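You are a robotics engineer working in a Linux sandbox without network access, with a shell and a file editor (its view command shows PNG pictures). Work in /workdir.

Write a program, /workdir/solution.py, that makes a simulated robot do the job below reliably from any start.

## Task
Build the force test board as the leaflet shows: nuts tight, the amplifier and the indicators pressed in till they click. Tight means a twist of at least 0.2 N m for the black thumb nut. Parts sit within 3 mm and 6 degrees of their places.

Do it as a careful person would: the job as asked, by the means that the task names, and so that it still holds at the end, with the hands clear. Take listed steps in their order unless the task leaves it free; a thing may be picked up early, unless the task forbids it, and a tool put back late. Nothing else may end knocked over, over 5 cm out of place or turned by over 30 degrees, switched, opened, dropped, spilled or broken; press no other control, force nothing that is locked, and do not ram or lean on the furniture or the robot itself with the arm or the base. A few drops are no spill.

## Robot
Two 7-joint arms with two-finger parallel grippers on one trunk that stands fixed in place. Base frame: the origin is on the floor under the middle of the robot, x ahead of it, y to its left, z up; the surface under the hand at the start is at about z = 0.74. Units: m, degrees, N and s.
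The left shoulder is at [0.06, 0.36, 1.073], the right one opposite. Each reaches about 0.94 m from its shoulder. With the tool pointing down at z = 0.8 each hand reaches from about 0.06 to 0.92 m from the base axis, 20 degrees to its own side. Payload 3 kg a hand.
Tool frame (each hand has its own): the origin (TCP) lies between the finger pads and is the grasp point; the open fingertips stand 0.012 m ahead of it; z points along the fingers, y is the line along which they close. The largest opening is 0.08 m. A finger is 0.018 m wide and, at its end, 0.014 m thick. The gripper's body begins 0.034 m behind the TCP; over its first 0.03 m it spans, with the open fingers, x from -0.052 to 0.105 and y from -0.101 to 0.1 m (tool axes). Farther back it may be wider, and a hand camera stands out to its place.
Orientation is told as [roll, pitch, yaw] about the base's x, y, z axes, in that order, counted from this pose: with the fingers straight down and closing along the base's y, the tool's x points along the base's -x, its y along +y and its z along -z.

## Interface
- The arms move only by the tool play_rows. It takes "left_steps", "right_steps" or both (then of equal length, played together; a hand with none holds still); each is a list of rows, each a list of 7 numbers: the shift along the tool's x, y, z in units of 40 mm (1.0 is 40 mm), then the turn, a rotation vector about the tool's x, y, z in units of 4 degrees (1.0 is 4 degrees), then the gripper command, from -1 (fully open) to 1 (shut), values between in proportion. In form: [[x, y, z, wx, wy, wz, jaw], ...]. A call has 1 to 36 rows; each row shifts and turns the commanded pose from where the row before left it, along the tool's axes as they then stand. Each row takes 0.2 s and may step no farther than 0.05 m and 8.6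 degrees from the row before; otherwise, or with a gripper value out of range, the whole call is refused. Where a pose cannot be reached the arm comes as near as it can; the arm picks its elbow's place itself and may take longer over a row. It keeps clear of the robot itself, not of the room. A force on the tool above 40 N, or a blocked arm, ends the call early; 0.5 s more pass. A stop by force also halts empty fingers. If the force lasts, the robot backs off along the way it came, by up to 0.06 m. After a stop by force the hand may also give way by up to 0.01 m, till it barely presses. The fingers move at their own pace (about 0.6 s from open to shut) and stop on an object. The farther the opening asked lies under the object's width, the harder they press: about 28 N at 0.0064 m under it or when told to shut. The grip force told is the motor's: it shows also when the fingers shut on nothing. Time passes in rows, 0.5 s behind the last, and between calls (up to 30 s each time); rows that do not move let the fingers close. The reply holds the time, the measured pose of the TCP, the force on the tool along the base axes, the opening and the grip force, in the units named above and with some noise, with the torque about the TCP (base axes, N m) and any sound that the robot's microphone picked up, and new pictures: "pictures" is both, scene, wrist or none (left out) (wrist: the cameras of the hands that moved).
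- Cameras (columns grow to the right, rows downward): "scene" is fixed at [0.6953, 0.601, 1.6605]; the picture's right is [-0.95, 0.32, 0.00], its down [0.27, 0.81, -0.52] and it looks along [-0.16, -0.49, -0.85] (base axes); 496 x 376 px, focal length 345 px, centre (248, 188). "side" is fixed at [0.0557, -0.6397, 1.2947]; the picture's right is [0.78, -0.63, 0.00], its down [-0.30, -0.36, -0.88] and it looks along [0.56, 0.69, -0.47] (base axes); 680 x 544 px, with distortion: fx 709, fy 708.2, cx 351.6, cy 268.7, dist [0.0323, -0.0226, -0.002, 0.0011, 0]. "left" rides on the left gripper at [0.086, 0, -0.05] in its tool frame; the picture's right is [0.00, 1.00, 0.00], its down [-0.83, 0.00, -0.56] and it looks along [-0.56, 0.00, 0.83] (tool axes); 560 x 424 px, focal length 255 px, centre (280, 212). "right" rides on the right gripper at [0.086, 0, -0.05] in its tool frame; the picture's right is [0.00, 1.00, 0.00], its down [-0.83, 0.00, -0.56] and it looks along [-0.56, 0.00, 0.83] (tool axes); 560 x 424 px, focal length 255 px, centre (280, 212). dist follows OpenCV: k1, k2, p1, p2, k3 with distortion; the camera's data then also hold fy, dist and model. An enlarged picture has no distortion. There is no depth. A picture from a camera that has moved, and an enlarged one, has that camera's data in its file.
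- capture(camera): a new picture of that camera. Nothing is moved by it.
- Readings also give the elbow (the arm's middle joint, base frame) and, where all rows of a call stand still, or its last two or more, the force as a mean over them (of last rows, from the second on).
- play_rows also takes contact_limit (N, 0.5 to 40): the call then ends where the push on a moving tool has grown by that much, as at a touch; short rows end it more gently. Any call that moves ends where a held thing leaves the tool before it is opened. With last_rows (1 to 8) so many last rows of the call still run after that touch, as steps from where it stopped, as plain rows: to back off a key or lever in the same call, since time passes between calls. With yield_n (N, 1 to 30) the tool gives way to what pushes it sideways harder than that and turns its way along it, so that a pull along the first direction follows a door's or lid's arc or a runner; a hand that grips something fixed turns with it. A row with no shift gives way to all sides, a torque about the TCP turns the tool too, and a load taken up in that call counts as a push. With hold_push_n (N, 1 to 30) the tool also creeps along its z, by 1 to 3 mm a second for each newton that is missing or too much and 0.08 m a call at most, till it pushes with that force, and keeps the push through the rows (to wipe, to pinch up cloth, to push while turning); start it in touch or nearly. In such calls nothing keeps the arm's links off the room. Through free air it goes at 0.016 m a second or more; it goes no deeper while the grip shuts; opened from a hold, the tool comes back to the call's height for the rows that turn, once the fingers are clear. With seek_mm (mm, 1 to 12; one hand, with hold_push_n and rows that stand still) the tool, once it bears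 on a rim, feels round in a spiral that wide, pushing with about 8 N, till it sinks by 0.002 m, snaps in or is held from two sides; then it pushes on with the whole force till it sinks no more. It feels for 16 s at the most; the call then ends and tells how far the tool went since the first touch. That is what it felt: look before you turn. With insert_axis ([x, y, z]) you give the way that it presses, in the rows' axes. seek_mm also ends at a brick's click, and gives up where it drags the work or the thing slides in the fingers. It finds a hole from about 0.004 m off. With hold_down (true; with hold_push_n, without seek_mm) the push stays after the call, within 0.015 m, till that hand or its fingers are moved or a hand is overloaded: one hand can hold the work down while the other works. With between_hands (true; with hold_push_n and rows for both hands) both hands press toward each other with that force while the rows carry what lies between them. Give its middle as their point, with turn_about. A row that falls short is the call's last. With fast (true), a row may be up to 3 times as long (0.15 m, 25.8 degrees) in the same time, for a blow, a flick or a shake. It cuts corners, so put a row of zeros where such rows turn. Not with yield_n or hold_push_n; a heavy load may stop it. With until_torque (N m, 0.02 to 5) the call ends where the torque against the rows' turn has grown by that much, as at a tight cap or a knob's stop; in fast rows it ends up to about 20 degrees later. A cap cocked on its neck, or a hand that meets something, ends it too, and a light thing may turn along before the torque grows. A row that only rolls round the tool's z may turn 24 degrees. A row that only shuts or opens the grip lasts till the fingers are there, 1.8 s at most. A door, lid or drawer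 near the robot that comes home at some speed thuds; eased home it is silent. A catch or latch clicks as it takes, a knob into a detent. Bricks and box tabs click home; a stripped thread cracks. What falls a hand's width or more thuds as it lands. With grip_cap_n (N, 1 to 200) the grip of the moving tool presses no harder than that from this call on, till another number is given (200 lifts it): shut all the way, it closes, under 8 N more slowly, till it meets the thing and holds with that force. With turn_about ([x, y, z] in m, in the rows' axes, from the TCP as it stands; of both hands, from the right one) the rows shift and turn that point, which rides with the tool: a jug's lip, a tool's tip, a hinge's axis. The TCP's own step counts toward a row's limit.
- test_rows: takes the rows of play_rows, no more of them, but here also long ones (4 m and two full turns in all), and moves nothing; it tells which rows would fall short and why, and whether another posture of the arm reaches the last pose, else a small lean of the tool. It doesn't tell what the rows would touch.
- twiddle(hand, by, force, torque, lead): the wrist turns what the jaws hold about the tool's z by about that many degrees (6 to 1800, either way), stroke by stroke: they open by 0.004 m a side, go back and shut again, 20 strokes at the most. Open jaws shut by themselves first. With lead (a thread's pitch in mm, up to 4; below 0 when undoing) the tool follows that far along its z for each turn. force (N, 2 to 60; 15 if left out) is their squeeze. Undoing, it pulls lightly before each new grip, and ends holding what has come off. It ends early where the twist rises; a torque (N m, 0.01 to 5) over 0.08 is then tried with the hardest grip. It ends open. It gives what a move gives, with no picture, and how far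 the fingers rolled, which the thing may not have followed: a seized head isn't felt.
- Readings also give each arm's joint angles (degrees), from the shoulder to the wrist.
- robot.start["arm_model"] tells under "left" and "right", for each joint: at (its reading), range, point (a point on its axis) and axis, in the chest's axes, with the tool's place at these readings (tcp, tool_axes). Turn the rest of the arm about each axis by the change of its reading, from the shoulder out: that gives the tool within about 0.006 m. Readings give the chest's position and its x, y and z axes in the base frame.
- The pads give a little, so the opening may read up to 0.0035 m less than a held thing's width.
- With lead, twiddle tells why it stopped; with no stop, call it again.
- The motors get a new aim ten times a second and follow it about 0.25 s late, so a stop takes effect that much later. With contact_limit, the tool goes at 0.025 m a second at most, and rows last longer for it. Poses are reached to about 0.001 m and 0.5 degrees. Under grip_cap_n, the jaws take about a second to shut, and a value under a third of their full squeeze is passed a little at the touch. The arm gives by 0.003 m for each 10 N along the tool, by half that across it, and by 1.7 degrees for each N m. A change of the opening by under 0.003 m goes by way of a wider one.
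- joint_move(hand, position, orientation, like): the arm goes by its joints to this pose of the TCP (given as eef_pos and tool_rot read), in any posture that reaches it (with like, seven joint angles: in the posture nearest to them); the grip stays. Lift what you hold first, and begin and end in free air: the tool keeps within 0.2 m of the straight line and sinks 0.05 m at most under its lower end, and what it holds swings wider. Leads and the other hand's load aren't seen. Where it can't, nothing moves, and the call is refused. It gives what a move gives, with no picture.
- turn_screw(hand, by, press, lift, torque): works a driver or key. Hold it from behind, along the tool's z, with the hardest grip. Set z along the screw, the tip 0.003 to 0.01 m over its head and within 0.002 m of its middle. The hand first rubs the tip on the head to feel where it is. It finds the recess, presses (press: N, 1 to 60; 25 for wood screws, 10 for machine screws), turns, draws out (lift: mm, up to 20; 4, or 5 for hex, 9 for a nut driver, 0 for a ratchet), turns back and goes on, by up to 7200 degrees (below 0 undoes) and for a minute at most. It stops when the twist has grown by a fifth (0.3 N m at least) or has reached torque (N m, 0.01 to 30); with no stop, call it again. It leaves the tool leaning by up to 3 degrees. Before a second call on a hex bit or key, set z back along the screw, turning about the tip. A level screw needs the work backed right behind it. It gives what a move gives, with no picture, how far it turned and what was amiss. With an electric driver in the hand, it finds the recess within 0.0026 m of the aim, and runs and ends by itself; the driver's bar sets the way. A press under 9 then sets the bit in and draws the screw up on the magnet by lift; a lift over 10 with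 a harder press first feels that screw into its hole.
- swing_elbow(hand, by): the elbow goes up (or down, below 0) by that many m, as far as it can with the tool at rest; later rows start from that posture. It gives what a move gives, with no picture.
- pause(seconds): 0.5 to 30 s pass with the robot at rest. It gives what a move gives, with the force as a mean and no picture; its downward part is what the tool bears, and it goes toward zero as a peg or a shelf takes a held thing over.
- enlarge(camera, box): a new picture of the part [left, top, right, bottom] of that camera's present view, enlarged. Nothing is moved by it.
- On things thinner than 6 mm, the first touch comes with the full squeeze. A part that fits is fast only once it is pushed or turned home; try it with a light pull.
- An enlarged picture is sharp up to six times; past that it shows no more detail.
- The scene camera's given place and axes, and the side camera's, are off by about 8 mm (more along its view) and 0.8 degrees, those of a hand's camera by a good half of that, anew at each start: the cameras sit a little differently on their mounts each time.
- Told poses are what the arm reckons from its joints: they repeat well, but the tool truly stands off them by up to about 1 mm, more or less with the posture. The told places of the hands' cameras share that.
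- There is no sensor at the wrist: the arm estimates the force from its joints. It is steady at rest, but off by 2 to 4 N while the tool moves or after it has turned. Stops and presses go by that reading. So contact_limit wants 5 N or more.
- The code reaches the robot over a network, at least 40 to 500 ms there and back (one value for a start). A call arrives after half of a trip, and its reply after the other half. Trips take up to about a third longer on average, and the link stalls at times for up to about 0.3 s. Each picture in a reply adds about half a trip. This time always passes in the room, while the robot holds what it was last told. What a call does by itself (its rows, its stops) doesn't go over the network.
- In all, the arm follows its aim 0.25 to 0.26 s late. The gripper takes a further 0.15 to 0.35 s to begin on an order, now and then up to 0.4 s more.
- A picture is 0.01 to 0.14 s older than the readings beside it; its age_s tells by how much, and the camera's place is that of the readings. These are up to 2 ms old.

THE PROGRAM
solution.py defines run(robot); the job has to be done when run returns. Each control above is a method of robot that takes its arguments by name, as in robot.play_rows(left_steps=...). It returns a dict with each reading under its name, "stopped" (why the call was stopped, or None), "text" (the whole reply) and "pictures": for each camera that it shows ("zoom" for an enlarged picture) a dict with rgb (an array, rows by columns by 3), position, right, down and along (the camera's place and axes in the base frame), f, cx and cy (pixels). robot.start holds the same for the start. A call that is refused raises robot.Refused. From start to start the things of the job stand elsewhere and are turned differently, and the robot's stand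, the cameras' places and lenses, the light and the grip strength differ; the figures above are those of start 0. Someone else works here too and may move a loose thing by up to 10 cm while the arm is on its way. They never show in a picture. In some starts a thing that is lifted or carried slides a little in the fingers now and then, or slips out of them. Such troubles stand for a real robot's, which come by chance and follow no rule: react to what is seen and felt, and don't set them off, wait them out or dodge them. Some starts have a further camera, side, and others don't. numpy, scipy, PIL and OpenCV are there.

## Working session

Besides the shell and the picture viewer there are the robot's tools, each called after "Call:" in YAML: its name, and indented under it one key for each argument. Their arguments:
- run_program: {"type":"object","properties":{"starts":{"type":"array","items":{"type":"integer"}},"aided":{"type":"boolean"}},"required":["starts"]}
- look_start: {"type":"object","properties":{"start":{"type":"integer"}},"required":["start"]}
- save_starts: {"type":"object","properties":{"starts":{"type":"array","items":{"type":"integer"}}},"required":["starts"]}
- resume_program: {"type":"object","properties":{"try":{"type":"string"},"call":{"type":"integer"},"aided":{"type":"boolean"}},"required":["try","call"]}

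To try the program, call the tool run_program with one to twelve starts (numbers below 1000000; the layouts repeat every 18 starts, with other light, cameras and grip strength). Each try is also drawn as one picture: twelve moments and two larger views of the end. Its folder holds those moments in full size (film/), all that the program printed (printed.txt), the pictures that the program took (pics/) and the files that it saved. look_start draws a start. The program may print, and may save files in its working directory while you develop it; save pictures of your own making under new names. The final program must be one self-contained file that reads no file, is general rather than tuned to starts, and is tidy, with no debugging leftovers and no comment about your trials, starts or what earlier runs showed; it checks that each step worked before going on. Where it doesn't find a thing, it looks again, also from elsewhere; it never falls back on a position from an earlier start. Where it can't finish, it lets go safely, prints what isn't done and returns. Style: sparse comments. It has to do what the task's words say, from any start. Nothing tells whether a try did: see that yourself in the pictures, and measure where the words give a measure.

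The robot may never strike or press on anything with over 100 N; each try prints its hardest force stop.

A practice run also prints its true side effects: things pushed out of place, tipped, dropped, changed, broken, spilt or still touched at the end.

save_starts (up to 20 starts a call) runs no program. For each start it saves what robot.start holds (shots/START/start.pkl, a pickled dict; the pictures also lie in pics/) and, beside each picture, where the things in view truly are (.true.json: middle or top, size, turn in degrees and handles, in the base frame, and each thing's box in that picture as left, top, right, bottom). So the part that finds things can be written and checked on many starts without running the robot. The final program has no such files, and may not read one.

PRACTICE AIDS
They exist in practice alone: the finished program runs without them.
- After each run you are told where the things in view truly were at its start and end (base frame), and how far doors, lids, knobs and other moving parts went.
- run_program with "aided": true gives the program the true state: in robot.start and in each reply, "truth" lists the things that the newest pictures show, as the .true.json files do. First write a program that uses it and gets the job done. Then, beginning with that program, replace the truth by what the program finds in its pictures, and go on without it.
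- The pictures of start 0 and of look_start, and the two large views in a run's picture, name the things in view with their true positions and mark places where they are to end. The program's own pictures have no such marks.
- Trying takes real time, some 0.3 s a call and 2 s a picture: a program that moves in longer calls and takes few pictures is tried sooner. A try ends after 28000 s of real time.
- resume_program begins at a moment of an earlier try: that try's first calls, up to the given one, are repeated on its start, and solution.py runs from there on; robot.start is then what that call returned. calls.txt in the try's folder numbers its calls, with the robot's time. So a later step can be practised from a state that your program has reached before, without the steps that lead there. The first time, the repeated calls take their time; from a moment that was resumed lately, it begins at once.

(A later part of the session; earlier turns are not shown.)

```bash
cd /workdir && cat src/g_job.py
```

```text
# ---------------------------------------------------------------- the job

STEPS = (AMPLIFIER,), (DAMPER,), (CELL,), (SPACER,), (PANEL,), (NUT,), (GREEN_LAMP, RED_LAMP)
SNAPPING = AMPLIFIER, GREEN_LAMP, RED_LAMP
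PANEL_TOP = 0.77
NUT_OPENING = NUT.widths[0] * MM + FINGER_GAP
SINK_PER_STROKE = 1.25 * MM * STROKE / 360
PANEL_CORNERS = slab(0, 0, 28, 120, 4)


class Job:
    def __init__(self, robot):
        self.robot = robot
        self.faults = Trouble, robot.Refused
        self.arms = [Arm(robot, "left"), Arm(robot, "right")]
        self.loose, self.fitted, self.misses, self.visits, self.rounds = [], [], [], [], 0
        self.tray = self.board = self.bare = self.room = self.leaflet = self.focus = None

    # -- what is known

    def free_seats(self, kind):
        return [k for k in range(len(kind.seats)) if (kind, k) not in self.fitted]

    def built(self):
        return ([self.board.map(solid) for solid in BASE_SOLIDS]
                + [(self.board @ kind.seats[k]).map(kind.shape.points) for kind, k in self.fitted])

    def ground(self):
        return self.bare.plus(self.built())

    def likely(self):
        """Of each tint as many loose parts as are still to be fitted, and any others that showed clearly."""
        groups = {kind.tint: tinted_like(kind) for kind in (*SMALL_KINDS, PANEL)}.values()
        return [part for kinds in groups for rank, part in enumerate(self.candidates(kinds))
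                if part.score > 0.7 or rank < sum(len(self.free_seats(kind)) for kind in kinds)]

    def terrain(self, without=None):
        return self.room.plus(self.built() + [part.points for part in self.likely() if part is not without])

    @property
    def clicked(self):
        return any(arm.clicked for arm in self.arms)

    def trust(self, part):
        return part.score - 0.2 * sum(kind is part.kind and norm(place - part.pose.p) < 15 * MM for kind, place in self.misses)

    def candidates(self, kinds):
        return sorted((part for part in self.loose if part.kind in kinds and self.trust(part) > 0.25), key=self.trust, reverse=True)

    def forget(self, part):
        self.loose = [other for other in self.loose if other is not part]

    def is_built_in(self, part):
        reach = 0.6 * min(part.kind.radius, 0.02)
        return (any(norm(part.pose.p - self.board.map(kind.seats[k].p)) < reach for kind, k in self.fitted)
                or self.lies_on_board(part) and np.median(self.ground().above(part.points)) < -MM)

    def lies_on_board(self, part):
        return bool(np.all(np.abs(self.board.inverse().map(part.pose.p)[:2]) < vec(42, 127) * MM))

    def seat_under(self, part):
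        """The free seat that the part already stands on, if any."""
        for k in self.free_seats(part.kind):
            off = (self.board @ part.kind.seats[k]).inverse() @ part.pose
            if norm(off.p[:2]) < 3 * MM and off.p[2] < part.kind.touch and angle_apart(off.R, part.kind.likenesses.R).min() < 20:
                return k
        return None

    # -- getting about

    def go(self, arm, goal, terrain, load=np.zeros((0, 3))):
        """Takes the tool to the goal through free air; load holds the points of what it carries."""
        points = np.vstack([finger_points(*sorted((arm.width, arm.width if arm.holding else 0.04 * (1 - arm.jaw)))), load])
        way = plan_way(arm, terrain, goal, points, self.tray.p - 0.05 * EX)
        arm.parked = False
        if not arm.move(*way):
            raise Trouble("the hand was stopped on its way")
        if not arm.is_near(goal) and arm.is_near(goal, 5):
            arm.move(goal, contact_limit=8)
        if not arm.is_near(goal):
            arm.balks.append(goal)
            arm.unwind()
            raise Trouble("the hand didn't get there")

    def park(self, arm, terrain):
        if not arm.parked:
            arm.set_opening(0.08 if arm.pose.p[2] > 0.95 else arm.width)
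            self.go(arm, arm.rest, terrain)
            arm.parked = True

    def travel(self, arm, goal, terrain, **options):
        self.park(self.arms[arm is self.arms[0]], terrain)
        self.go(arm, goal, terrain, **options)

    def arm_for(self, place):
        return max(self.arms, key=lambda arm: arm.sign * place[1] - 0.1 * arm.parked)

    def views_of(self, arm, points, distance, count, margin=None, turned=False):
        """Pictures of the points from several sides; enlarged ones if a margin is given."""
        terrain, views = self.terrain(), []
        poses = viewpoints(arm, terrain, points, distance, count, turned)
        while poses:
            pose = poses.pop(int(np.argmin(arm.travel_time(Pose.stack(poses)))))
            if margin is None:
                self.open_wide(arm, terrain)
            try:
                self.travel(arm, pose, terrain)
            except Trouble:
                continue
            views.append(arm.look() if margin is None else arm.zoom(points, margin))
        if len(views) < 2:
            raise Trouble("too few places to look from")
        return views

    def open_wide(self, arm, terrain):
        if arm.jaw > -1:
            lift = max(0.0, 20 * MM - terrain.above(arm.aim.map(OPEN_FINGERS), 7).min())
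            arm.move(arm.aim.shifted(min(lift, 0.08) * UP))
            arm.grip(0.08)

    # -- looking round

    def locate_panel(self):
        for arm in self.arms:
            panel = find_panel(arm.view(self.robot.start["pictures"][arm.side]), PANEL_TOP)
            if panel:
                return panel
        for x, y, arm in itertools.product((0.55, 0.45, 0.65), (0.25, 0.05), self.arms):
            other = self.arms[arm is self.arms[0]]
            other.move(other.rest)
            arm.move(Pose(vec(x, arm.sign * y, 1.05), TOOL_DOWN))
            panel = find_panel(arm.look(), PANEL_TOP)
            if panel:
                return panel
        raise Trouble("the panel isn't in sight")

    def lay_out(self, tray, *solids):
        self.tray = self.board = tray
        self.bare = Terrain.table(tray).plus(tray.map(solid) for solid in TRAY_SOLIDS)
        self.room = self.bare.plus([tray.map(solid) for solid in FENCE_SOLIDS] + list(solids))

    def true_camera(self, arm, panel):
        for distance in (0.27, 0.3, 0.25):
            views = self.views_of(arm, panel.map(PANEL_CORNERS), distance, 5, 12 * MM, turned=True)
            try:
                arm.mount, panel = calibrate(views, panel, arm.look())
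                arm.cast = colour_cast(views, panel.map(PANEL_CORNERS))
                return panel
            except Trouble:
                panel = find_panel(arm.look(), panel.p[2] + 4 * MM) or panel
        raise Trouble(f"the {arm.side} camera can't be trued")

    def sweep(self, arm, forward=0.0):
        """Wide pictures of this arm's half of the table."""
        terrain, views = self.terrain(), []
        self.open_wide(arm, terrain)
        for x, y in ((0.02, 0.09), (0.02, 0.28), (0.02, 0.47), (-0.13, 0.47), (-0.13, 0.28), (-0.13, 0.09)):
            pose = Pose(self.tray.p + vec(x + forward, arm.sign * y, 0.29), TOOL_DOWN)
            line = [pose.shifted(t * (arm.shoulder + 0.45 * EX - pose.p) * vec(1, 1, 0)) for t in np.linspace(0, 1, 30)]
            try:
                self.travel(arm, next((pose for pose in line if arm.strain(pose) < 0.7), pose), terrain)
            except Trouble:
                continue
            views.append(arm.look())
        return views

    def survey(self):
        panel = self.locate_panel()
        tray = Pose(panel.p - PANEL_REST.p, np.eye(3))
        self.lay_out(tray, *(tray.map(slab(0, y, 450, 100, 230)) for y in (-520, 520)),
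                     *(solid for y in (-100, 100) for solid in leaflet_solids(tray @ at(195, y, TABLE_LEVEL))))
        views = []
        for arm in self.arms:
            panel = self.true_camera(arm, panel)
            views += self.sweep(arm)
        near = [view for view in views if abs(view.tool.p[1] - tray.p[1]) < 0.35]
        base = fit(BASE_SHAPE, near, [tray.at_height(panel.p[2] - PANEL_REST.p[2]).shifted(way * r * MM) for way in spokes(8) for r in (1, 6)],
                   stiffness((20, 20, 0.3), (0.02, 0.02, 3)), fine=0.8)[0]
        if base.score < 0.4:
            raise Trouble("the board's base isn't beside the panel")
        self.leaflet = find_leaflet(near, base.pose)
        self.lay_out(base.pose, *leaflet_solids(self.leaflet), *tall_things(views, base.pose))
        self.loose = [Part(PANEL, panel, 1.0)]
        self.take_stock(views)

    def take_stock(self, views):
        panels = [part.points for part in self.loose if part.kind is PANEL]
        found = find_parts(views, self.ground().plus(panels), self.leaflet)
        self.loose = distinct(self.loose + [part for part in found if not self.is_built_in(part)])
        if self.free_seats(PANEL) and not panels:
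            poses = (find_panel(view, self.tray.p[2] + top * MM) for view in views for top in (10, 40, -10))
            self.loose += [Part(PANEL, pose, 1.0) for pose in itertools.islice(filter(None, poses), 1)]

    def look_round(self, place):
        ring = vec(*place[:2], self.tray.p[2]) + 0.09 * spokes(8)
        self.take_stock(self.views_of(self.arm_for(place), ring, 0.28, 3))

    def look_everywhere(self):
        self.rounds += 1
        forward = (0.0, -0.07, 0.05)[self.rounds % 3]
        self.misses = self.misses[len(self.misses) // 2:]
        self.take_stock([view for arm in sorted(self.arms, key=lambda arm: arm.parked) for view in self.sweep(arm, forward)])
        with suppress(Trouble):
            self.look_round(self.board.p + 0.07 * spokes(4)[self.rounds % 4])

    def inspect(self, part):
        """What lies there and how, from close by."""
        if part.kind is PANEL:
            sight = part.pose.map(PANEL_CORNERS), 0.26, 2, 10 * MM
        else:
            sight = part.pose.p[None], 0.19, 2 + (self.trust(part) < 0.5), part.kind.radius + 12 * MM
        self.focus = part.pose.p
        self.misses.append((part.kind, part.pose.p))
        views, ground = self.views_of(self.arm_for(part.pose.p), *sight), self.ground()
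        found = max((recognise(kind, views, part.pose, ground) for kind in tinted_like(part.kind)), key=lambda part: part.score)
        self.forget(part)
        if found.score < 0.5 or self.is_built_in(found):
            if part.score < 0.5:
                self.focus = None
            raise Trouble(f"the {part.kind.name} isn't where it was seen")
        self.misses = [(kind, place) for kind, place in self.misses if norm(place - found.pose.p) > 15 * MM]
        self.loose = [other for other in self.loose if len(distinct([other, found])) > 1] + [found]
        return found

    def sight_board(self, arm, views, *in_the_way):
        shape, seat = (BASE_SHAPE, at(0, 0, 0)) if self.free_seats(PANEL) else (PANEL_SHAPE, PANEL.seats[0])
        expected = self.board @ seat
        tries = [expected.shifted(2 * MM * way) for way in (0 * UP, *spokes(8))]
        covers = (AMPLIFIER,) if self.free_seats(PANEL) else (NUT, GREEN_LAMP, RED_LAMP)
        covers = [(self.board @ kind.seats[k]).map(kind.shape.points) for kind, k in self.fitted if kind in covers]
        for view in views:
            fingers = np.split(view.tool.map(finger_points(arm.width, arm.width)), 2)
            view.hidden = outline(view, *covers, *fingers, *in_the_way, grow=3)
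        fits = fit(shape, views, tries, stiffness((2, 2, 0.5), (0.05, 0.05, 0.3)), reach=2.5)
        best = max(fits, key=lambda found: found.support - 1.5 * norm(found.pose.p - expected.p) / MM)
        for view in views:
            view.hidden[:] = False
        if best.score > 0.45:
            self.board = best.pose @ seat.inverse()

    # -- picking and placing

    def pick(self, move, kind, terrain):
        arm, source = move.arm, move.source
        way = square_to(UP, (source @ move.hold).R[:, 1])
        arm.set_opening(move.width + FINGER_GAP)
        self.travel(arm, (source @ move.hold).shifted(0.04 * way), terrain)
        view = arm.zoom(source.p, min(kind.radius, 0.06) + 8 * MM)
        seen = fit(kind.shape, [view], [source.shifted(3 * MM * v) for v in (0 * UP, *spokes(6))],
                   stiffness((5, 5, 0.2), (0.3, 0.3, 0.01 if kind.round and abs(source.R[2, 2]) > 0.9 else 2)), reach=3)[0]
        if seen.score < 0.4 * terrain.in_sight(view.eye.p, source.map(kind.shape.points[::5])) ** 2:
            raise Trouble(f"the {kind.name} has moved")
        grasp = (seen.pose if seen.score > 0.4 else source) @ move.hold
        arm.move(grasp.shifted(0.04 * way))
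        free = arm.move(grasp, contact_limit=8)
        if free or (arm.pose.p - grasp.p) @ way < 2.5 * MM:
            if not free:
                arm.move(arm.aim.shifted(1.5 * MM * way))
            arm.grip(0)
            if arm.holding and (move.rough or abs(arm.width + MM - move.width) < 3 * MM):
                arm.move(grasp.shifted(0.04 * way), step=0.012)
                if not arm.holding:
                    raise Trouble(f"the {kind.name} has slipped out")
                return
            arm.grip(max(move.width, arm.width) + FINGER_GAP)
        arm.move(grasp.shifted(0.04 * way))
        arm.balks.append(grasp)
        raise Trouble(f"the fingers didn't get the {kind.name}")

    def carry(self, move, kind, terrain, pose):
        self.travel(move.arm, pose @ move.hold, terrain, load=move.hold.inverse().map(kind.shape.points[::3]))
        if not move.arm.holding:
            raise Trouble(f"the {kind.name} has slipped out")

    def let_go(self, arm):
        arm.grip(arm.width + FINGER_GAP)
        arm.move(arm.aim.shifted(0.035 * UP), step=0.015)

    def lay_down(self, move, kind, terrain, targets):
        target, lift, index = plan_release(move, terrain, kind, targets, 6 * MM)
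        self.carry(move, kind, terrain, target.shifted(0.035 * UP))
        move.arm.move((target @ move.hold).shifted((lift - MM) * UP), contact_limit=6)
        self.let_go(move.arm)
        self.loose.append(Part(kind, squared(kind, targets[index]), 0.9))

    def line_up(self, move, kind, terrain, over):
        """Holds the part at that height over a free seat, by what the camera shows of both."""
        def plan():
            return plan_release(move, terrain, kind, [self.board @ kind.seats[k] for k in seats], kind.entry + 2 * MM)

        arm, seats = move.arm, self.free_seats(kind)
        target, lift, index = plan()
        for _ in range(4):
            self.carry(move, kind, terrain, target.shifted(over * UP))
            view = arm.zoom([target.p + over * UP, target.p + 0.3 * kind.touch * UP], min(kind.radius, 0.05) + 22 * MM)
            held = held_pose(kind, view, view.tool @ move.hold.inverse())
            if held is None:
                raise Trouble(f"the {kind.name} doesn't show in the hand")
            move = move._replace(hold=held.inverse() @ view.tool)
            if kind is not PANEL:
                self.sight_board(arm, [view], held.map(kind.shape.points))
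            target, lift, index = plan()
            tool = target @ move.hold
            if arm.is_near(tool.shifted(over * UP), 1.7):
                return move, tool, min(lift, kind.entry + 2 * MM), seats[index]
        raise Trouble(f"the {kind.name} won't line up")

    def insert(self, move, kind, terrain):
        """Puts the held part on a free seat, and gives that seat."""
        arm, over, snaps = move.arm, kind.touch + 0.02, kind in SNAPPING
        for _ in range(2):
            move, tool, lift, seat = self.line_up(move, kind, terrain, over)
            arm.move(tool.shifted(over * UP))
            if arm.move(tool.shifted((kind.touch + 4 * MM) * UP), contact_limit=8):
                arm.move(tool.shifted((lift - 3 * MM * snaps) * UP), step=2 * MM, contact_limit=6)
            caught = min(lift, kind.entry) if snaps else max(lift, kind.thread) + 2 * MM
            if arm.holding and not arm.clicked and arm.pose.p[2] - tool.p[2] > caught:
                arm.push(12 if snaps else 8, seek_mm=4)
            if arm.clicked or not arm.holding or arm.pose.p[2] - tool.p[2] < (kind.entry + kind.touch) / 2:
                self.let_go(arm)
                return seat
            arm.move(arm.aim.at_height(tool.p[2] + over), step=0.01)
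        raise Trouble(f"the {kind.name} won't go on")

    # -- making a part fast

    def stand_over(self, kind, seat, opening, tried):
        """Brings a hand upright over the seat, turned so that it can work there with that opening; gives its arm."""
        terrain = self.terrain()
        tools = Pose.stack([Pose(seat.p + (kind.top + FINGERTIP + 2 * MM) * UP, tool_axes(yaw)) for yaw in range(0, 360, 15)])
        costs = np.minimum(terrain.crowding(tools.shifted(kind.entry * UP), finger_points(opening, opening)), 20)
        costs += sum(5 * (angle_apart(tools.R, R) < 50) for R in tried)
        costs = np.array([costs + 0.3 * arm.travel_time(tools) + 2 * arm.parked
                          + 8 * np.max([arm.strain(tools @ roll) for roll in ROLLS[:None if kind is NUT else 1]], 0)
                          for arm in self.arms])
        a, k = np.unravel_index(costs.argmin(), costs.shape)
        self.travel(self.arms[a], tools.take(k).at_height(seat.p[2] + kind.touch + 0.035), terrain)
        return self.arms[a]

    def gauge(self, arm, kind, k):
        """How high over its seat the part sits; None if it doesn't show there."""
        seat = self.board @ kind.seats[k]
        view = arm.zoom([seat.p, seat.p + kind.touch * UP], min(kind.radius, 0.05) + 20 * MM)
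        if kind is not PANEL:
            self.sight_board(arm, [view], seat.map(kind.shape.points))
            seat = self.board @ kind.seats[k]
        tries = [seat.shifted(height * UP) for height in np.arange(0, kind.touch + 2 * MM, 1.5 * MM)]
        best = fit(kind.shape, [view], tries, stiffness((0.7, 0.7, 2), (1, 1, 0.3)), reach=2)[0]
        return best.pose.p[2] - seat.p[2] if best.score > 0.4 and has_tint(kind, [view], best.pose) else None

    def press(self, arm, kind, place, opening):
        """Pushes the part home with the fingertips, or rubs it off a ledge of the stud."""
        start = arm.aim
        arm.grip(opening)
        arm.move(Pose(place + (kind.top + FINGERTIP - 2 * MM) * UP, start.R), step=3 * MM, contact_limit=7)
        if kind in SNAPPING:
            for force in (12, 20, 28):
                if not self.clicked:
                    arm.push(force)
        else:
            arm.rub(8, 2.5 * MM)
        arm.move(start, step=0.015)

    def screw(self, arm, seat, height):
        """Turns the nut down from that height, and on till the hardest grip slips on it."""
        start, lowest = arm.aim, Pose(seat.p + 7.7 * MM * UP, arm.aim.R)
        arm.grip(NUT_OPENING)
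        arm.move(lowest.at_height(start.p[2]))
        arm.move(lowest.shifted(max(height, 0) * UP), contact_limit=8)
        arm.grip(0)
        held = abs(arm.width + MM - NUT.widths[0] * MM) < 3 * MM
        strokes = max(4 if arm.squeeze > 30 else 8, round(height / SINK_PER_STROKE) + 1)
        heights = np.maximum(height - SINK_PER_STROKE * np.arange(strokes + 1), 0)
        arm.set_opening(NUT_OPENING)
        turned = held and all(arm.stroke(lowest, *pair) for pair in zip(heights, heights[1:]))
        arm.hold()
        arm.move(arm.aim.at_height(start.p[2]), step=0.015)
        return turned

    def make_fast(self, kind, k):
        """Sees that the part is on its seat and pressed or screwed home."""
        opening = NUT_OPENING if kind is NUT else 12 * MM * kind.flips
        blind, efforts = [], 0
        for _ in range(7):
            arm = self.stand_over(kind, self.board @ kind.seats[k], opening, blind)
            height = self.gauge(arm, kind, k)
            seat = self.board @ kind.seats[k]
            if height is None:
                blind.append(arm.aim.R)
                if len(blind) > 2:
                    break
            elif kind is NUT and height < NUT.entry:
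                if efforts and height < 1.2 * MM:
                    return
                efforts = self.screw(arm, seat, height) and height < 1.2 * MM
            elif height < 2 * MM and (kind not in SNAPPING or self.clicked or efforts > 1):
                return
            else:
                self.press(arm, kind, seat.p + min(height, kind.touch) * UP, 12 * MM if kind is NUT else opening)
                efforts += kind in SNAPPING
        raise Trouble(f"the {kind.name} isn't home")

    # -- the steps

    def next_part(self, kinds):
        def promise(part):
            lying = part.kind.shape is LAMP_SHAPE and part.pose.axis[2] < 0.7
            visits = sum(norm(place - part.pose.p) < 15 * MM for place in self.visits)
            strayed = part.score > 0.65 and self.lies_on_board(part)
            return min(self.trust(part), 0.55) + 0.01 * part.score + 0.3 * strayed + 0.05 * lying - 0.04 * visits

        wanted = [kind for kind in kinds if self.free_seats(kind)]
        for _ in range(2):
            spare = [kind for kind in tinted_like(wanted[0]) if len(self.candidates([kind])) > len(self.free_seats(kind))]
            parts = self.candidates(wanted) or [part for part in self.candidates(spare) if part.score < 0.7]
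            if parts:
                return max(parts, key=promise)
            self.look_everywhere()
        raise Trouble(f"no {wanted[0].name} is in sight")

    def plan(self, part):
        """What to move next for this part's sake: itself, or else a thing in its way. Gives that part and the move."""
        kind, terrain = part.kind, self.terrain(without=part)
        goals = [(self.board @ kind.seats[k]).shifted(kind.entry * UP) for k in self.free_seats(kind)]
        others = [other for other in self.likely() if other is not part and other.kind is not PANEL]
        in_the_way = [other for other in others if self.free_seats(PANEL) and self.lies_on_board(other)]
        if not in_the_way:
            move, tight = plan_move(self.arms, terrain, self.tray, part, goals), goals[0].p
            if move is None and has_room(self.arms, terrain, kind, goals):
                move, tight = None if kind is PANEL else plan_shift(self.arms, terrain, self.tray, part), part.pose.p
            if move:
                return part, move._replace(targets=None) if move.targets is goals else move
            others.sort(key=lambda other: norm(other.pose.p - tight))
            in_the_way = [other for other in others if norm(other.pose.p - tight) < 0.13]
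        for other in in_the_way[:3]:
            other = self.inspect(other)
            move = plan_shift(self.arms, self.terrain(without=other), self.tray, other)
            if move:
                return other, move
        raise Trouble(f"no room for the fingers round the {kind.name}")

    def bring(self, part):
        """Carries a part a stage on; gives the seat if that was the last stage."""
        part, move = self.plan(part)
        kind, terrain = part.kind, self.terrain(without=part)
        if kind is PANEL:
            self.sight_board(move.arm, self.views_of(move.arm, self.board.map(slab(0, 0, 40, 125, 30)), 0.26, 2, 10 * MM))
        self.forget(part)
        self.pick(move, kind, terrain)
        try:
            return self.lay_down(move, kind, terrain, move.targets) if move.targets else self.insert(move, kind, terrain)
        except self.faults:
            back = move.source.p - move.arm.pose.p
            self.focus = move.arm.pose.p + min(0.08, norm(back)) * unit(back)
            if move.arm.holding:
                move.arm.balks.append(move.arm.pose)
                self.lay_down(move, kind, terrain, [move.source])
                self.focus = None
            raise

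    def advance(self, kinds):
        """Fits one part, or brings it a stage nearer to that."""
        self.focus = None
        part = self.inspect(self.next_part(kinds))
        kind, seat = part.kind, self.seat_under(part)
        self.visits.append(part.pose.p)
        if kind not in kinds or not self.free_seats(kind):
            return
        for arm in self.arms:
            arm.clicked = False
        if seat is None:
            seat = self.bring(part)
        if seat is not None:
            self.forget(part)
            self.focus = self.board.map(kind.seats[seat].p)
            self.make_fast(kind, seat)
            self.fitted.append((kind, seat))
            self.visits = []
            self.loose = [other for other in self.loose if not self.is_built_in(other)]

    def set_down(self, arm):
        """Lowers what the hand still holds till it bears on something, and lets go."""
        hand = arm.aim.map(np.vstack([finger_points(arm.width, arm.width), BODY_POINTS]))
        arm.move(arm.aim.shifted((3 * MM - self.terrain().above(hand, 2).min()) * UP), contact_limit=6)
        self.focus = arm.pose.p
        self.let_go(arm)

    def complete(self, kinds):
        for _ in range(10 + 6 * sum(len(kind.seats) for kind in kinds)):
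            try:
                self.advance(kinds)
            except self.faults as trouble:
                print("trying again:", trouble)
                with suppress(*self.faults):
                    for arm in filter(lambda arm: arm.holding, self.arms):
                        self.set_down(arm)
                    if self.focus is not None:
                        self.look_round(self.focus)
            if not any(self.free_seats(kind) for kind in kinds):
                return
        raise Trouble(f"gave up on the {kinds[-1].name}")

    def withdraw(self):
        for arm in self.arms if self.room else ():
            with suppress(*self.faults):
                if arm.holding:
                    self.set_down(arm)
                self.park(arm, self.terrain())


def run(robot):
    job = Job(robot)
    try:
        job.survey()
        for kinds in STEPS:
            job.complete(kinds)
        print("The board is built.")
    except job.faults as trouble:
        missing = [kind.name for kinds in STEPS for kind in kinds for _ in job.free_seats(kind)]
        print(f"Stopped: {trouble}. Not done: {', '.join(missing)}.")
    job.withdraw()
```

```bash
cd /workdir && ls runs/021_start80 runs/021_start80/film && cat runs/021_start80/printed.txt | tail -30 && sed -n 118,185p runs/021_start80/log.txt | cut -c1-250
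```

```text
runs/021_start80:
D.pkl
W.pkl
calls.txt
film
film.png
log.txt
pics
printed.txt
solution.py

runs/021_start80/film:
00_0s.png
01_37s.png
02_65s.png
03_126s.png
04_185s.png
05_232s.png
06_322s.png
07_401s.png
08_555s.png
09_784s.png
10_870s.png
11_977s.png
The board is built.
 587.2  pick pic[82] s0.75 d[0.5 -0.2 -0.0] 0.0deg w25.9 g35 
 590.8  hand pic83 s0.62 moved [-0.2 -0.0 0.2] 0.2deg
 590.8  board pic[83] s0.78 d[0.6 0.2 -0.0] 0.3deg [0.3 -0.9 -0.7] -0.54
 590.8  lined [591.4 199.1 820.0] tilt0 yaw164 lift 0.5 i 1
 597.4    > r [591.6 198.9 827.6] F [0.1, -0.1, 0.3] w25.9 stopped in row 9 (right hand): TOUCH
 597.4  let go [591.6 198.9 827.6] w25.9 click False
 609.0  board pic[84] s0.79 d[-0.2 -0.4 0.1] 0.0deg [0.1 -1.3 -0.6] -0.55
 609.0  gauge thumb nut 1 pic[84] s0.78 d[-0.2 0.3 6.4] 0.2deg h 6.4
 679.0  screwed True  left [12.7, 19.6, 4.1, 126.6, -2.5, 33.6, 33.4]
 680.4  board pic[85] s0.83 d[-0.1 0.8 -0.1] 0.1deg [0.0 -0.4 -0.6] -0.49
 680.4  gauge thumb nut 1 pic[85] s0.68 d[-0.4 0.0 -0.3] 0.2deg h -0.3
 711.8  screwed True  left [12.9, 19.4, 3.9, 126.5, -2.5, 34.0, 33.5]
 713.2  board pic[86] s0.79 d[0.4 0.8 -0.1] 0.0deg [0.2 0.4 -0.7] -0.57
 713.2  gauge thumb nut 1 pic[86] s0.68 d[-0.2 0.4 -1.0] 0.2deg h -1.0
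 713.2 DONE thumb nut 1 
 723.5 INSPECT red indicator ([99.2 -442.0 -13.3] t90 h118 y-61) s0.91 -> red indicator ([99.1 -441.6 -13.3] t90 h117 y88) s0.89 [87, 88] 
 723.5  plan right w14 pitch-53 at [-5.0 -0.0 9.8] tilt37 yaw117  to ([-49.8 -260.0 -3.3] t90 h0 y0) strain 0.0 crowd 1.6
 750.4  pick pic[89] s0.72 d[-0.1 -0.5 -0.0] 0.6deg w12.9 g35 
 757.6    > r [542.0 -155.3 768.0] F [0.4, -0.4, 0.1] w12.9 stopped in row 3 (right hand): TOUCH
 757.6  let go [542.0 -155.3 768.0] w12.9 click False
 765.5 INSPECT red indicator ([-49.8 -260.0 -3.3] t90 h0 y117) s0.90 -> red indicator ([-49.0 -260.6 -3.3] t90 h0 y20) s0.78 [90, 91] 
 765.5  plan right w14 pitch-41 at [-1.2 -0.0 12.9] tilt49 yaw0  to None strain 0.0 crowd 2.0
 778.3  pick pic[92] s0.75 d[-0.6 0.2 -0.0] 0.1deg w12.6 g35 
 784.0  hand pic93 s0.70 moved [-0.5 0.1 -0.6] 0.5deg
 784.0  board pic[93] s0.90 d[-0.2 0.5 -0.2] 0.0deg [0.2 0.5 -0.9] -0.60
 784.0  lined [606.5 70.4 816.4] tilt40 yaw119 lift 5.5 i 2
 790.1  let go [607.2 70.6 820.0] w12.6 click False
 795.5  board pic[94] s0.89 d[0.2 -0.3 0.2] 0.0deg [0.4 0.2 -0.8] -0.63
 795.5  gauge red indicator 2 pic[94] s0.76 d[0.0 -0.2 1.3] 0.1deg h 1.3
 795.5  press
 799.9    > r [601.8 78.7 832.2] F [0.4, -0.1, 2.7] w0.0 heard: snap
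 802.9  board pic[95] s0.90 d[0.1 0.0 -0.1] 0.0deg [0.4 0.2 -0.8] -0.67
 802.9  gauge red indicator 2 pic[95] s0.74 d[0.1 0.1 -0.0] 0.0deg h -0.0
 802.9 DONE red indicator 2 
 807.8 INSPECT red indicator ([46.9 -192.2 0.8] t0 h-174 y18) s0.90 -> red indicator ([47.0 -192.4 0.8] t0 h-152 y-15) s0.93 [96, 97] 
 807.8  plan right w14 pitch0 at [-0.0 -0.0 7.2] tilt0 yaw105  to None strain 0.0 crowd 0.0
 820.6  pick pic[98] s0.82 d[0.4 -1.1 -0.0] 0.0deg w12.6 g35 
 823.9  hand pic99 s0.65 moved [-0.0 0.0 0.7] 0.1deg
 823.9  board pic[99] s0.88 d[-0.2 0.1 -0.1] 0.0deg [0.3 0.3 -1.0] -0.66
 823.9  lined [577.6 51.5 816.0] tilt0 yaw89 lift 3.5 i 3
 830.1    > r [577.5 50.6 817.2] F [1.0, -1.7, 2.2] w12.6 heard: snap
 830.1  let go [577.5 50.6 817.2] w12.6 click True
 831.4    > r [577.4 51.1 817.2] F [-0.9, 0.0, 0.5] w22.6 heard: pop | stopped in row 1 (right hand): the force on the tool passed its limit at 40 N (the readings are from after the stop); the commanded pose is now the measured one
 834.6  board pic[100] s0.80 d[-0.1 -0.1 -0.1] 0.0deg [0.2 0.3 -1.1] -0.66
 834.6  gauge red indicator 3 pic[100] s0.73 d[0.1 0.1 0.2] 0.0deg h 0.2
 834.6 DONE red indicator 3 
 841.0 INSPECT green indicator ([43.4 -437.1 -9.2] t0 h-168 y-6) s0.89 -> amplifier ([42.4 -440.7 -9.8] t96 h-94 y179) s-0.00 green indicator ([43.1 -437.0 -9.2] t0 h102 y-140) s0.85 [101, 102] 
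 841.0  plan right w14 pitch37 at [-4.8 -0.0 8.5] tilt37 yaw100  to None strain 0.0 crowd 1.2
 853.5  pick pic[103] s0.86 d[-0.3 -0.8 -0.0] 0.0deg w12.9 g35 
 857.8  hand pic104 s0.67 moved [0.2 0.1 -0.4] 0.1deg
 857.8  board pic[104] s0.90 d[0.0 -0.1 0.1] 0.0deg [0.3 0.2 -1.0] -0.70
 857.8  lined [577.2 106.1 817.2] tilt37 yaw149 lift 4.5 i 0
 863.9  let go [578.2 106.3 820.1] w12.9 click False
 869.4  board pic[105] s0.86 d[-0.0 0.0 0.1] 0.0deg [0.2 0.2 -0.9] -0.70
 869.4  gauge green indicator 0 pic[105] s0.69 d[0.4 0.1 1.8] 0.1deg h 1.8
 869.4  press
 873.8    > r [578.9 105.6 832.3] F [-0.9, 1.8, 1.6] w0.0 heard: snap | stopped in row 9 (right hand): TOUCH
 876.8  board pic[106] s0.88 d[-0.1 -0.0 0.2] 0.0deg [0.1 0.1 -0.7] -0.68
 876.8  gauge green indicator 0 pic[106] s0.68 d[-0.1 -0.0 0.0] 0.1deg h 0.0
 876.8 DONE green indicator 0 
 882.3 INSPECT red indicator ([-51.7 -384.3 0.8] t0 h151 y-18) s0.80 -> red indicator ([-52.3 -384.1 0.8] t0 h67 y-97) s0.93 [107, 108] 
 882.3  plan right w14 pitch20 at [-4.4 -0.0 8.7] tilt20 yaw53  to None strain 0.0 crowd 0.0
 897.4  pick pic[109] s0.88 d[-0.2 -0.7 -0.0] 0.0deg w12.6 g35 
 901.6  hand pic110 s0.77 moved [-0.2 -0.0 0.1] 0.2deg
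 901.6  board pic[110] s0.89 d[0.1 0.0 -0.1] 0.0deg [0.3 0.1 -0.8] -0.72
 901.6  lined [579.5 158.2 818.0] tilt20 yaw119 lift 3.5 i 0
 907.8  let go [579.8 158.1 819.6] w12.6 click False
 912.8  board pic[111] s0.84 d[0.0 0.5 0.0] 0.0deg [0.3 0.6 -0.8] -0.69
```

```bash
cd /workdir && cat src/a_core.py
```

```text
"""Builds the force test board: finds the parts with the hand cameras and fits them in the leaflet's order."""
import itertools
from collections import namedtuple
from contextlib import suppress
from functools import cached_property, lru_cache

import cv2
import numpy as np
from scipy import ndimage, sparse
from scipy.optimize import least_squares
from scipy.spatial.transform import Rotation

MM = 0.001
EX, EY, UP = np.eye(3)
TOOL_DOWN = np.diag([-1.0, 1.0, -1.0])
FINGERTIP = 12 * MM
PICTURE_SIZE = np.array([560.0, 424.0])


class Trouble(Exception):
    """A step did not work out."""


# ---------------------------------------------------------------- geometry

def vec(*values):
    return np.array(values, float)


def norm(v):
    return np.linalg.norm(v, axis=-1)


def dot(a, b):
    return (a * b).sum(-1)


def unit(v):
    return v / np.maximum(norm(v), 1e-12)[..., None]


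def square_to(v, axis):
    """The direction nearest to v that is square to the axis."""
    return unit(v - dot(v, axis)[..., None] * axis)


def rotation(rotvec):
    return cv2.Rodrigues(np.asarray(rotvec, float))[0]


def turn(axis, degrees):
    return rotation(np.asarray(axis) * np.radians(degrees))


def angle(a, b):
    return np.degrees(np.arccos(np.clip(dot(unit(a), unit(b)), -1, 1)))


def angle_apart(a, b):
    return np.degrees(np.arccos(np.clip(((a * b).sum((-2, -1)) - 1) / 2, -1, 1)))


def swing(a, b):
    """The shortest rotation vector that takes direction a to direction b."""
    axis = np.cross(a, b)
    if norm(axis) < 1e-9:
        axis = np.cross(a, EX if abs(a[0]) < 0.9 else EY)
    return unit(axis) * np.radians(angle(a, b))


def spokes(count, shift=0.0):
    a = (np.arange(count) + shift) * 2 * np.pi / count
    return np.stack([np.cos(a), np.sin(a), 0 * a], 1)


def heading(v):
    return float(np.degrees(np.arctan2(v[1], v[0])))


def wrap(degrees, about=0.0):
    return (degrees - about + 180) % 360 - 180 + about


class Pose(namedtuple("Pose", "p R")):
    """A place and its axes, or an array of them."""

    @staticmethod
    def stack(poses):
        return Pose(np.array([q.p for q in poses]), np.array([q.R for q in poses]))

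    def take(self, index):
        return Pose(self.p[index], self.R[index])

    def __matmul__(self, other):
        return Pose(self.p + (self.R @ other.p[..., None])[..., 0], self.R @ other.R)

    def inverse(self):
        return Pose(-(self.p[..., None, :] @ self.R)[..., 0, :], self.R.swapaxes(-1, -2))

    def map(self, points):
        return (self.p if self.p.ndim == 1 else self.p[..., None, :]) + np.asarray(points) @ self.R.swapaxes(-1, -2)

    def shifted(self, by):
        return Pose(self.p + by, self.R)

    def at_height(self, z):
        return Pose(vec(self.p[0], self.p[1], z), self.R)

    @property
    def axis(self):
        return self.R[..., 2]


def at(x, y, z, R=np.eye(3)):
    return Pose(vec(x, y, z) * MM, R)


def tool_axes(yaw=0.0, pitch=0.0):
    return turn(UP, yaw) @ turn(EY, pitch) @ TOOL_DOWN


def lean_and_yaw(R):
    lean = swing(-UP, R[:, 2])
    return lean, heading(-(rotation(-lean) @ R)[:, 0])


# ---------------------------------------------------------------- pictures

CAMERA = Pose(vec(0.086, 0, -0.05), turn(EY, -34.19) @ turn(UP, 90))


def seat(mount):
    return CAMERA @ Pose(mount[:3], rotation(mount[3:]))


class View:
    """A hand camera's picture, taken with the tool at tcp; mount corrects its seat on the hand, and cast its colours."""

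    def __init__(self, picture, tcp, mount, cast):
        self.cast = cast
        shrink = 0.5 if picture["f"] > 800 else 1.0
        self.rgb = cv2.resize(np.uint8(picture["rgb"]), None, fx=shrink, fy=shrink, interpolation=cv2.INTER_AREA)
        self.f = float(picture["f"]) * shrink
        self.centre = vec(picture["cx"], picture["cy"]) * shrink - 0.5
        u, _, vt = np.linalg.svd(np.array([picture[k] for k in ("right", "down", "along")], float).T)
        self.tool = Pose(np.array(tcp, float), u @ vt @ CAMERA.R.T)
        self.hidden = np.zeros(self.rgb.shape[:2], bool)
        self.remount(mount)

    def remount(self, mount):
        self.eye = self.tool @ seat(mount)

    @cached_property
    def edges(self):
        return Edges(self.rgb)

    def project(self, points):
        local = (np.asarray(points) - self.eye.p) @ self.eye.R
        return self.centre + self.f * local[..., :2] / np.maximum(local[..., 2:], 1e-3)

    def rays(self, pixels):
        flat = (np.asarray(pixels, float) - self.centre) / self.f
        return unit(np.concatenate([flat, np.ones_like(flat[..., :1])], -1) @ self.eye.R.T)

    def on_level(self, pixels, z):
        rays = self.rays(pixels)
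        return self.eye.p + rays * (z - self.eye.p[2]) / np.minimum(rays[..., 2:], -1e-3)

    def scale(self, point):
        """Pixels to the metre at that point."""
        return self.f / max(float((point - self.eye.p) @ self.eye.axis), 1e-3)

    def inside(self, pixels, margin=0.0):
        size = np.array(self.rgb.shape[1::-1]) - 1
        return np.all((pixels >= margin) & (pixels <= size - margin), axis=-1)


def sample(image, pixels):
    pixels = np.asarray(pixels, np.float32)
    shape = pixels.shape[:-1]
    grid = pixels.reshape(-1, shape[-1], 2)
    values = cv2.remap(image, grid[..., 0], grid[..., 1], cv2.INTER_LINEAR, borderMode=cv2.BORDER_REPLICATE)
    return values.reshape(shape + image.shape[2:])


# ---------------------------------------------------------------- arms

Posture = namedtuple("Posture", "stretch wrist roll bend spin")
STROKE = 190
ROLLS = [at(0, 0, 0, turn(UP, degrees)) for degrees in np.linspace(0, STROKE, 9)]


class Arm:
    UPPER, FORE, FORE_SKEW, WRIST_OFFSET, HAND = 0.3266, 0.3928, np.radians(12.1), 0.088, 0.207

    def __init__(self, robot, side):
        self.robot, self.side = robot, side
        self.sign = 1 if side == "left" else -1
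        chest = Pose(np.array(robot.start["chest position"], float), np.array(robot.start["chest axes"], float).T)
        self.shoulder = chest.map(robot.start["arm_model"][side]["point"][0])
        self.mount, self.cast = np.zeros(6), np.ones(3)
        self.focal = robot.start["pictures"][side]["f"]
        self.jaw, self.parked, self.clicked, self.balks = -1.0, False, False, []
        self.easy_joints = list(robot.start[side + "_joint angles"])
        self.read(robot.start)
        self.aim = self.pose
        self.rest = Pose(self.shoulder + vec(0.3, self.sign * 0.14, 0.03), TOOL_DOWN)

    def read(self, reply):
        self.reply = reply
        turned = Rotation.from_euler("xyz", reply[self.side + "_tool_rot"], degrees=True).as_matrix()
        self.pose = Pose(np.array(reply[self.side + "_eef_pos"], float), turned @ TOOL_DOWN)
        self.width, self.squeeze = float(reply[self.side + "_width"]), float(reply[self.side + "_finger_force"])
        self.clicked |= "heard: snap" in reply.get("text", "")

    @property
    def holding(self):
        return self.jaw == 1 and self.width > 4 * MM

    def is_near(self, goal, slack=1.0):
        return norm(self.pose.p - goal.p) < 4 * MM * slack and angle_apart(self.pose.R, goal.R) < 3 * slack

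    def azimuth(self, point):
        return heading(point - self.shoulder)

    def posture(self, pose):
        """Where the wrist and the elbow go for that tool pose, with the elbow up."""
        z = pose.axis
        fore = unit((pose.p - self.shoulder) * vec(1, 1, 0)) - 0.3 * UP
        for _ in range(4):
            out = square_to(fore, z)
            wrist = pose.p - self.HAND * z - self.WRIST_OFFSET * out
            length, along = norm(wrist - self.shoulder), unit(wrist - self.shoulder)
            above = square_to(UP, along)
            d = np.minimum(length, self.UPPER + self.FORE)[..., None]
            dip = np.arccos(np.clip((d * d + self.FORE ** 2 - self.UPPER ** 2) / (2 * d * self.FORE), -1, 1))
            fore = along * np.cos(dip + self.FORE_SKEW) - above * np.sin(dip + self.FORE_SKEW)
        spin = np.degrees(np.arctan2(dot(out, pose.R[..., 1]), -dot(out, pose.R[..., 0])))
        return Posture(length / (self.UPPER + self.FORE), wrist, angle(np.cross(fore, z), np.cross(above, along)),
                       angle(fore, z), wrap(-self.sign * spin, -45))

    def strain(self, pose, limit=1.0):
        """0 for a pose at ease, more toward the arm's limits and where it has failed, infinite past the limits."""
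        q = self.posture(pose)
        apart = np.minimum(*(norm(place[..., :2] - self.rest.p[:2] * (1, -1)) for place in (pose.p, q.wrist)))
        near = np.stack([(q.stretch - 0.88) / 0.1, (0.45 - q.stretch) / 0.09, (q.roll - 60) / 40, (35 - q.bend) / 21,
                         (q.bend - 130) / 20, (np.abs(q.spin + 45) - 115) / 35, (0.35 - apart) / 0.08])
        failures = sum((norm(pose.p - balk.p) < 0.06) & (angle_apart(pose.R, balk.R) < 22) for balk in self.balks)
        return np.where(near.max(0) < limit, (np.maximum(near, 0) ** 2).sum(0) + 2.0 * failures, np.inf)

    def travel_time(self, pose):
        spin = np.abs(self.posture(pose).spin - self.posture(self.aim).spin)
        return np.maximum(norm(pose.p - self.aim.p) / 0.24, np.maximum(spin, angle_apart(pose.R, self.aim.R)) / 40)

    def between(self, a, b, step=0.048, turn_step=8.3):
        """Poses from a to b, turning the way that the last joint allows."""
        (lean_a, yaw_a), (lean_b, yaw_b) = lean_and_yaw(a.R), lean_and_yaw(b.R)
        expected = (self.azimuth(b.p) - self.azimuth(a.p)
                    + self.sign * (self.posture(b).spin - self.posture(a).spin))
        twist = wrap(yaw_b - yaw_a, expected)
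        sweep = np.hypot(twist, np.degrees(norm(lean_b - lean_a)))
        count = int(max(1, np.ceil(norm(b.p - a.p) / step), np.ceil(sweep / turn_step)))
        while True:
            poses = [Pose(a.p + t * (b.p - a.p), rotation(lean_a + t * (lean_b - lean_a)) @ tool_axes(yaw_a + t * twist))
                     for t in np.linspace(0, 1, count + 1)]
            if all(angle_apart(u.R, v.R) < 8.5 for u, v in zip(poses, poses[1:])):
                return poses[1:]
            count += 1

    def play(self, poses, shut=0, **options):
        """Plays poses as rows, so many of them first with the fingers shut; False if the arm was stopped on the way."""
        for first in range(0, len(poses), 36):
            chunk, rows = poses[first:first + 36], []
            for k, (last, pose) in enumerate(zip([self.aim] + chunk, chunk), first):
                change = last.inverse() @ pose
                spin = Rotation.from_matrix(change.R).as_rotvec(degrees=True)
                rows.append([float(v) for v in (*change.p / 0.04, *spin / 4, 1 if k < shut else self.jaw)])
            self.read(self.robot.play_rows(**{self.side + "_steps": rows}, **options))
            self.arrived(chunk[-1])
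            if self.reply["stopped"]:
                return False
        return True

    def arrived(self, goal):
        """Keeps track of the commanded pose, which the arm follows only to within its dead band."""
        slip = self.pose.p - goal.p
        twist = Rotation.from_matrix(self.pose.R @ goal.R.T).as_rotvec()
        if self.reply["stopped"] or norm(slip) > 2 * MM or norm(twist) > np.radians(1.2):
            self.aim = self.pose
        else:
            self.aim = Pose(goal.p + 0.2 * slip, rotation(0.2 * twist) @ goal.R)

    def move(self, *goals, step=0.048, **options):
        poses, last = [], self.aim
        for goal in goals:
            if norm(goal.p - last.p) > 1e-5 or angle_apart(goal.R, last.R) > 0.01:
                poses += self.between(last, goal, step) + [goal]
            last = goal
        return self.play(poses + [last], **options)

    def hold(self, rows=1, **options):
        self.play([self.aim] * rows, **options)

    def set_opening(self, width):
        self.jaw = float(np.clip(1 - width / 0.04, -1, 1))

    def grip(self, width):
        self.set_opening(width)
        self.hold()

    def push(self, force, **options):
        down = [float(v) for v in -self.aim.R[2]]
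        self.hold(4, hold_push_n=force, insert_axis=down, **options)
        self.aim = self.pose

    def rub(self, force, reach):
        """Rubs to and fro in three directions while the upright tool pushes down."""
        steps = (0.5, 1, 0.5, 0, -0.5, -1, -0.5, 0)
        self.play([self.aim.shifted(t * reach * way) for way in spokes(3) for t in steps], hold_push_n=force)
        self.aim = self.pose

    def stroke(self, base, high, low):
        """Shuts the fingers, rolls clockwise while sinking between those heights over base, opens and rolls back."""
        forth = [(base @ roll).shifted(height * UP) for roll, height in zip(ROLLS, np.linspace(high, low, len(ROLLS)))]
        back = [Pose(forth[-1].p, pose.R) for pose in forth[::-1]]
        return self.play(forth + back + back[-1:] * 2, shut=len(forth))

    def unwind(self):
        """Takes the arm up and aside, and there into the posture that it had at the start."""
        self.move(self.aim.at_height(self.rest.p[2]), Pose(self.rest.p, self.aim.R))
        if norm(self.pose.p - self.rest.p) < 0.1:
            self.read(self.robot.joint_move(hand=self.side, position=self.rest.p.tolist(), orientation=[0.0] * 3,
                                            like=self.easy_joints))
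            self.aim = self.pose

    def view(self, picture):
        return View(picture, self.pose.p, self.mount, self.cast)

    def look(self):
        return self.view(self.robot.capture(camera=self.side)["pictures"][self.side])

    def zoom(self, points, margin):
        """An enlarged picture that holds these points with that margin (m) round them."""
        eye = self.pose @ seat(self.mount)
        local = eye.inverse().map(np.reshape(points, (-1, 3)))
        depth = np.maximum(local[:, 2:], 0.02)
        pixels = PICTURE_SIZE / 2 + self.focal * local[:, :2] / depth
        pad = self.focal * margin * np.hypot(1, local[:, :2] / depth) / depth
        low, high = (pixels - pad).min(0), (pixels + pad).max(0)
        size = PICTURE_SIZE * np.clip(((high - low) / PICTURE_SIZE).max(), 1 / 6, 1)
        corner = np.clip((low + high - size) / 2, 0, PICTURE_SIZE - size)
        box = [float(v) for v in (*corner, *(corner + size))]
        return self.view(self.robot.enlarge(camera=self.side, box=box)["pictures"]["zoom"])
```

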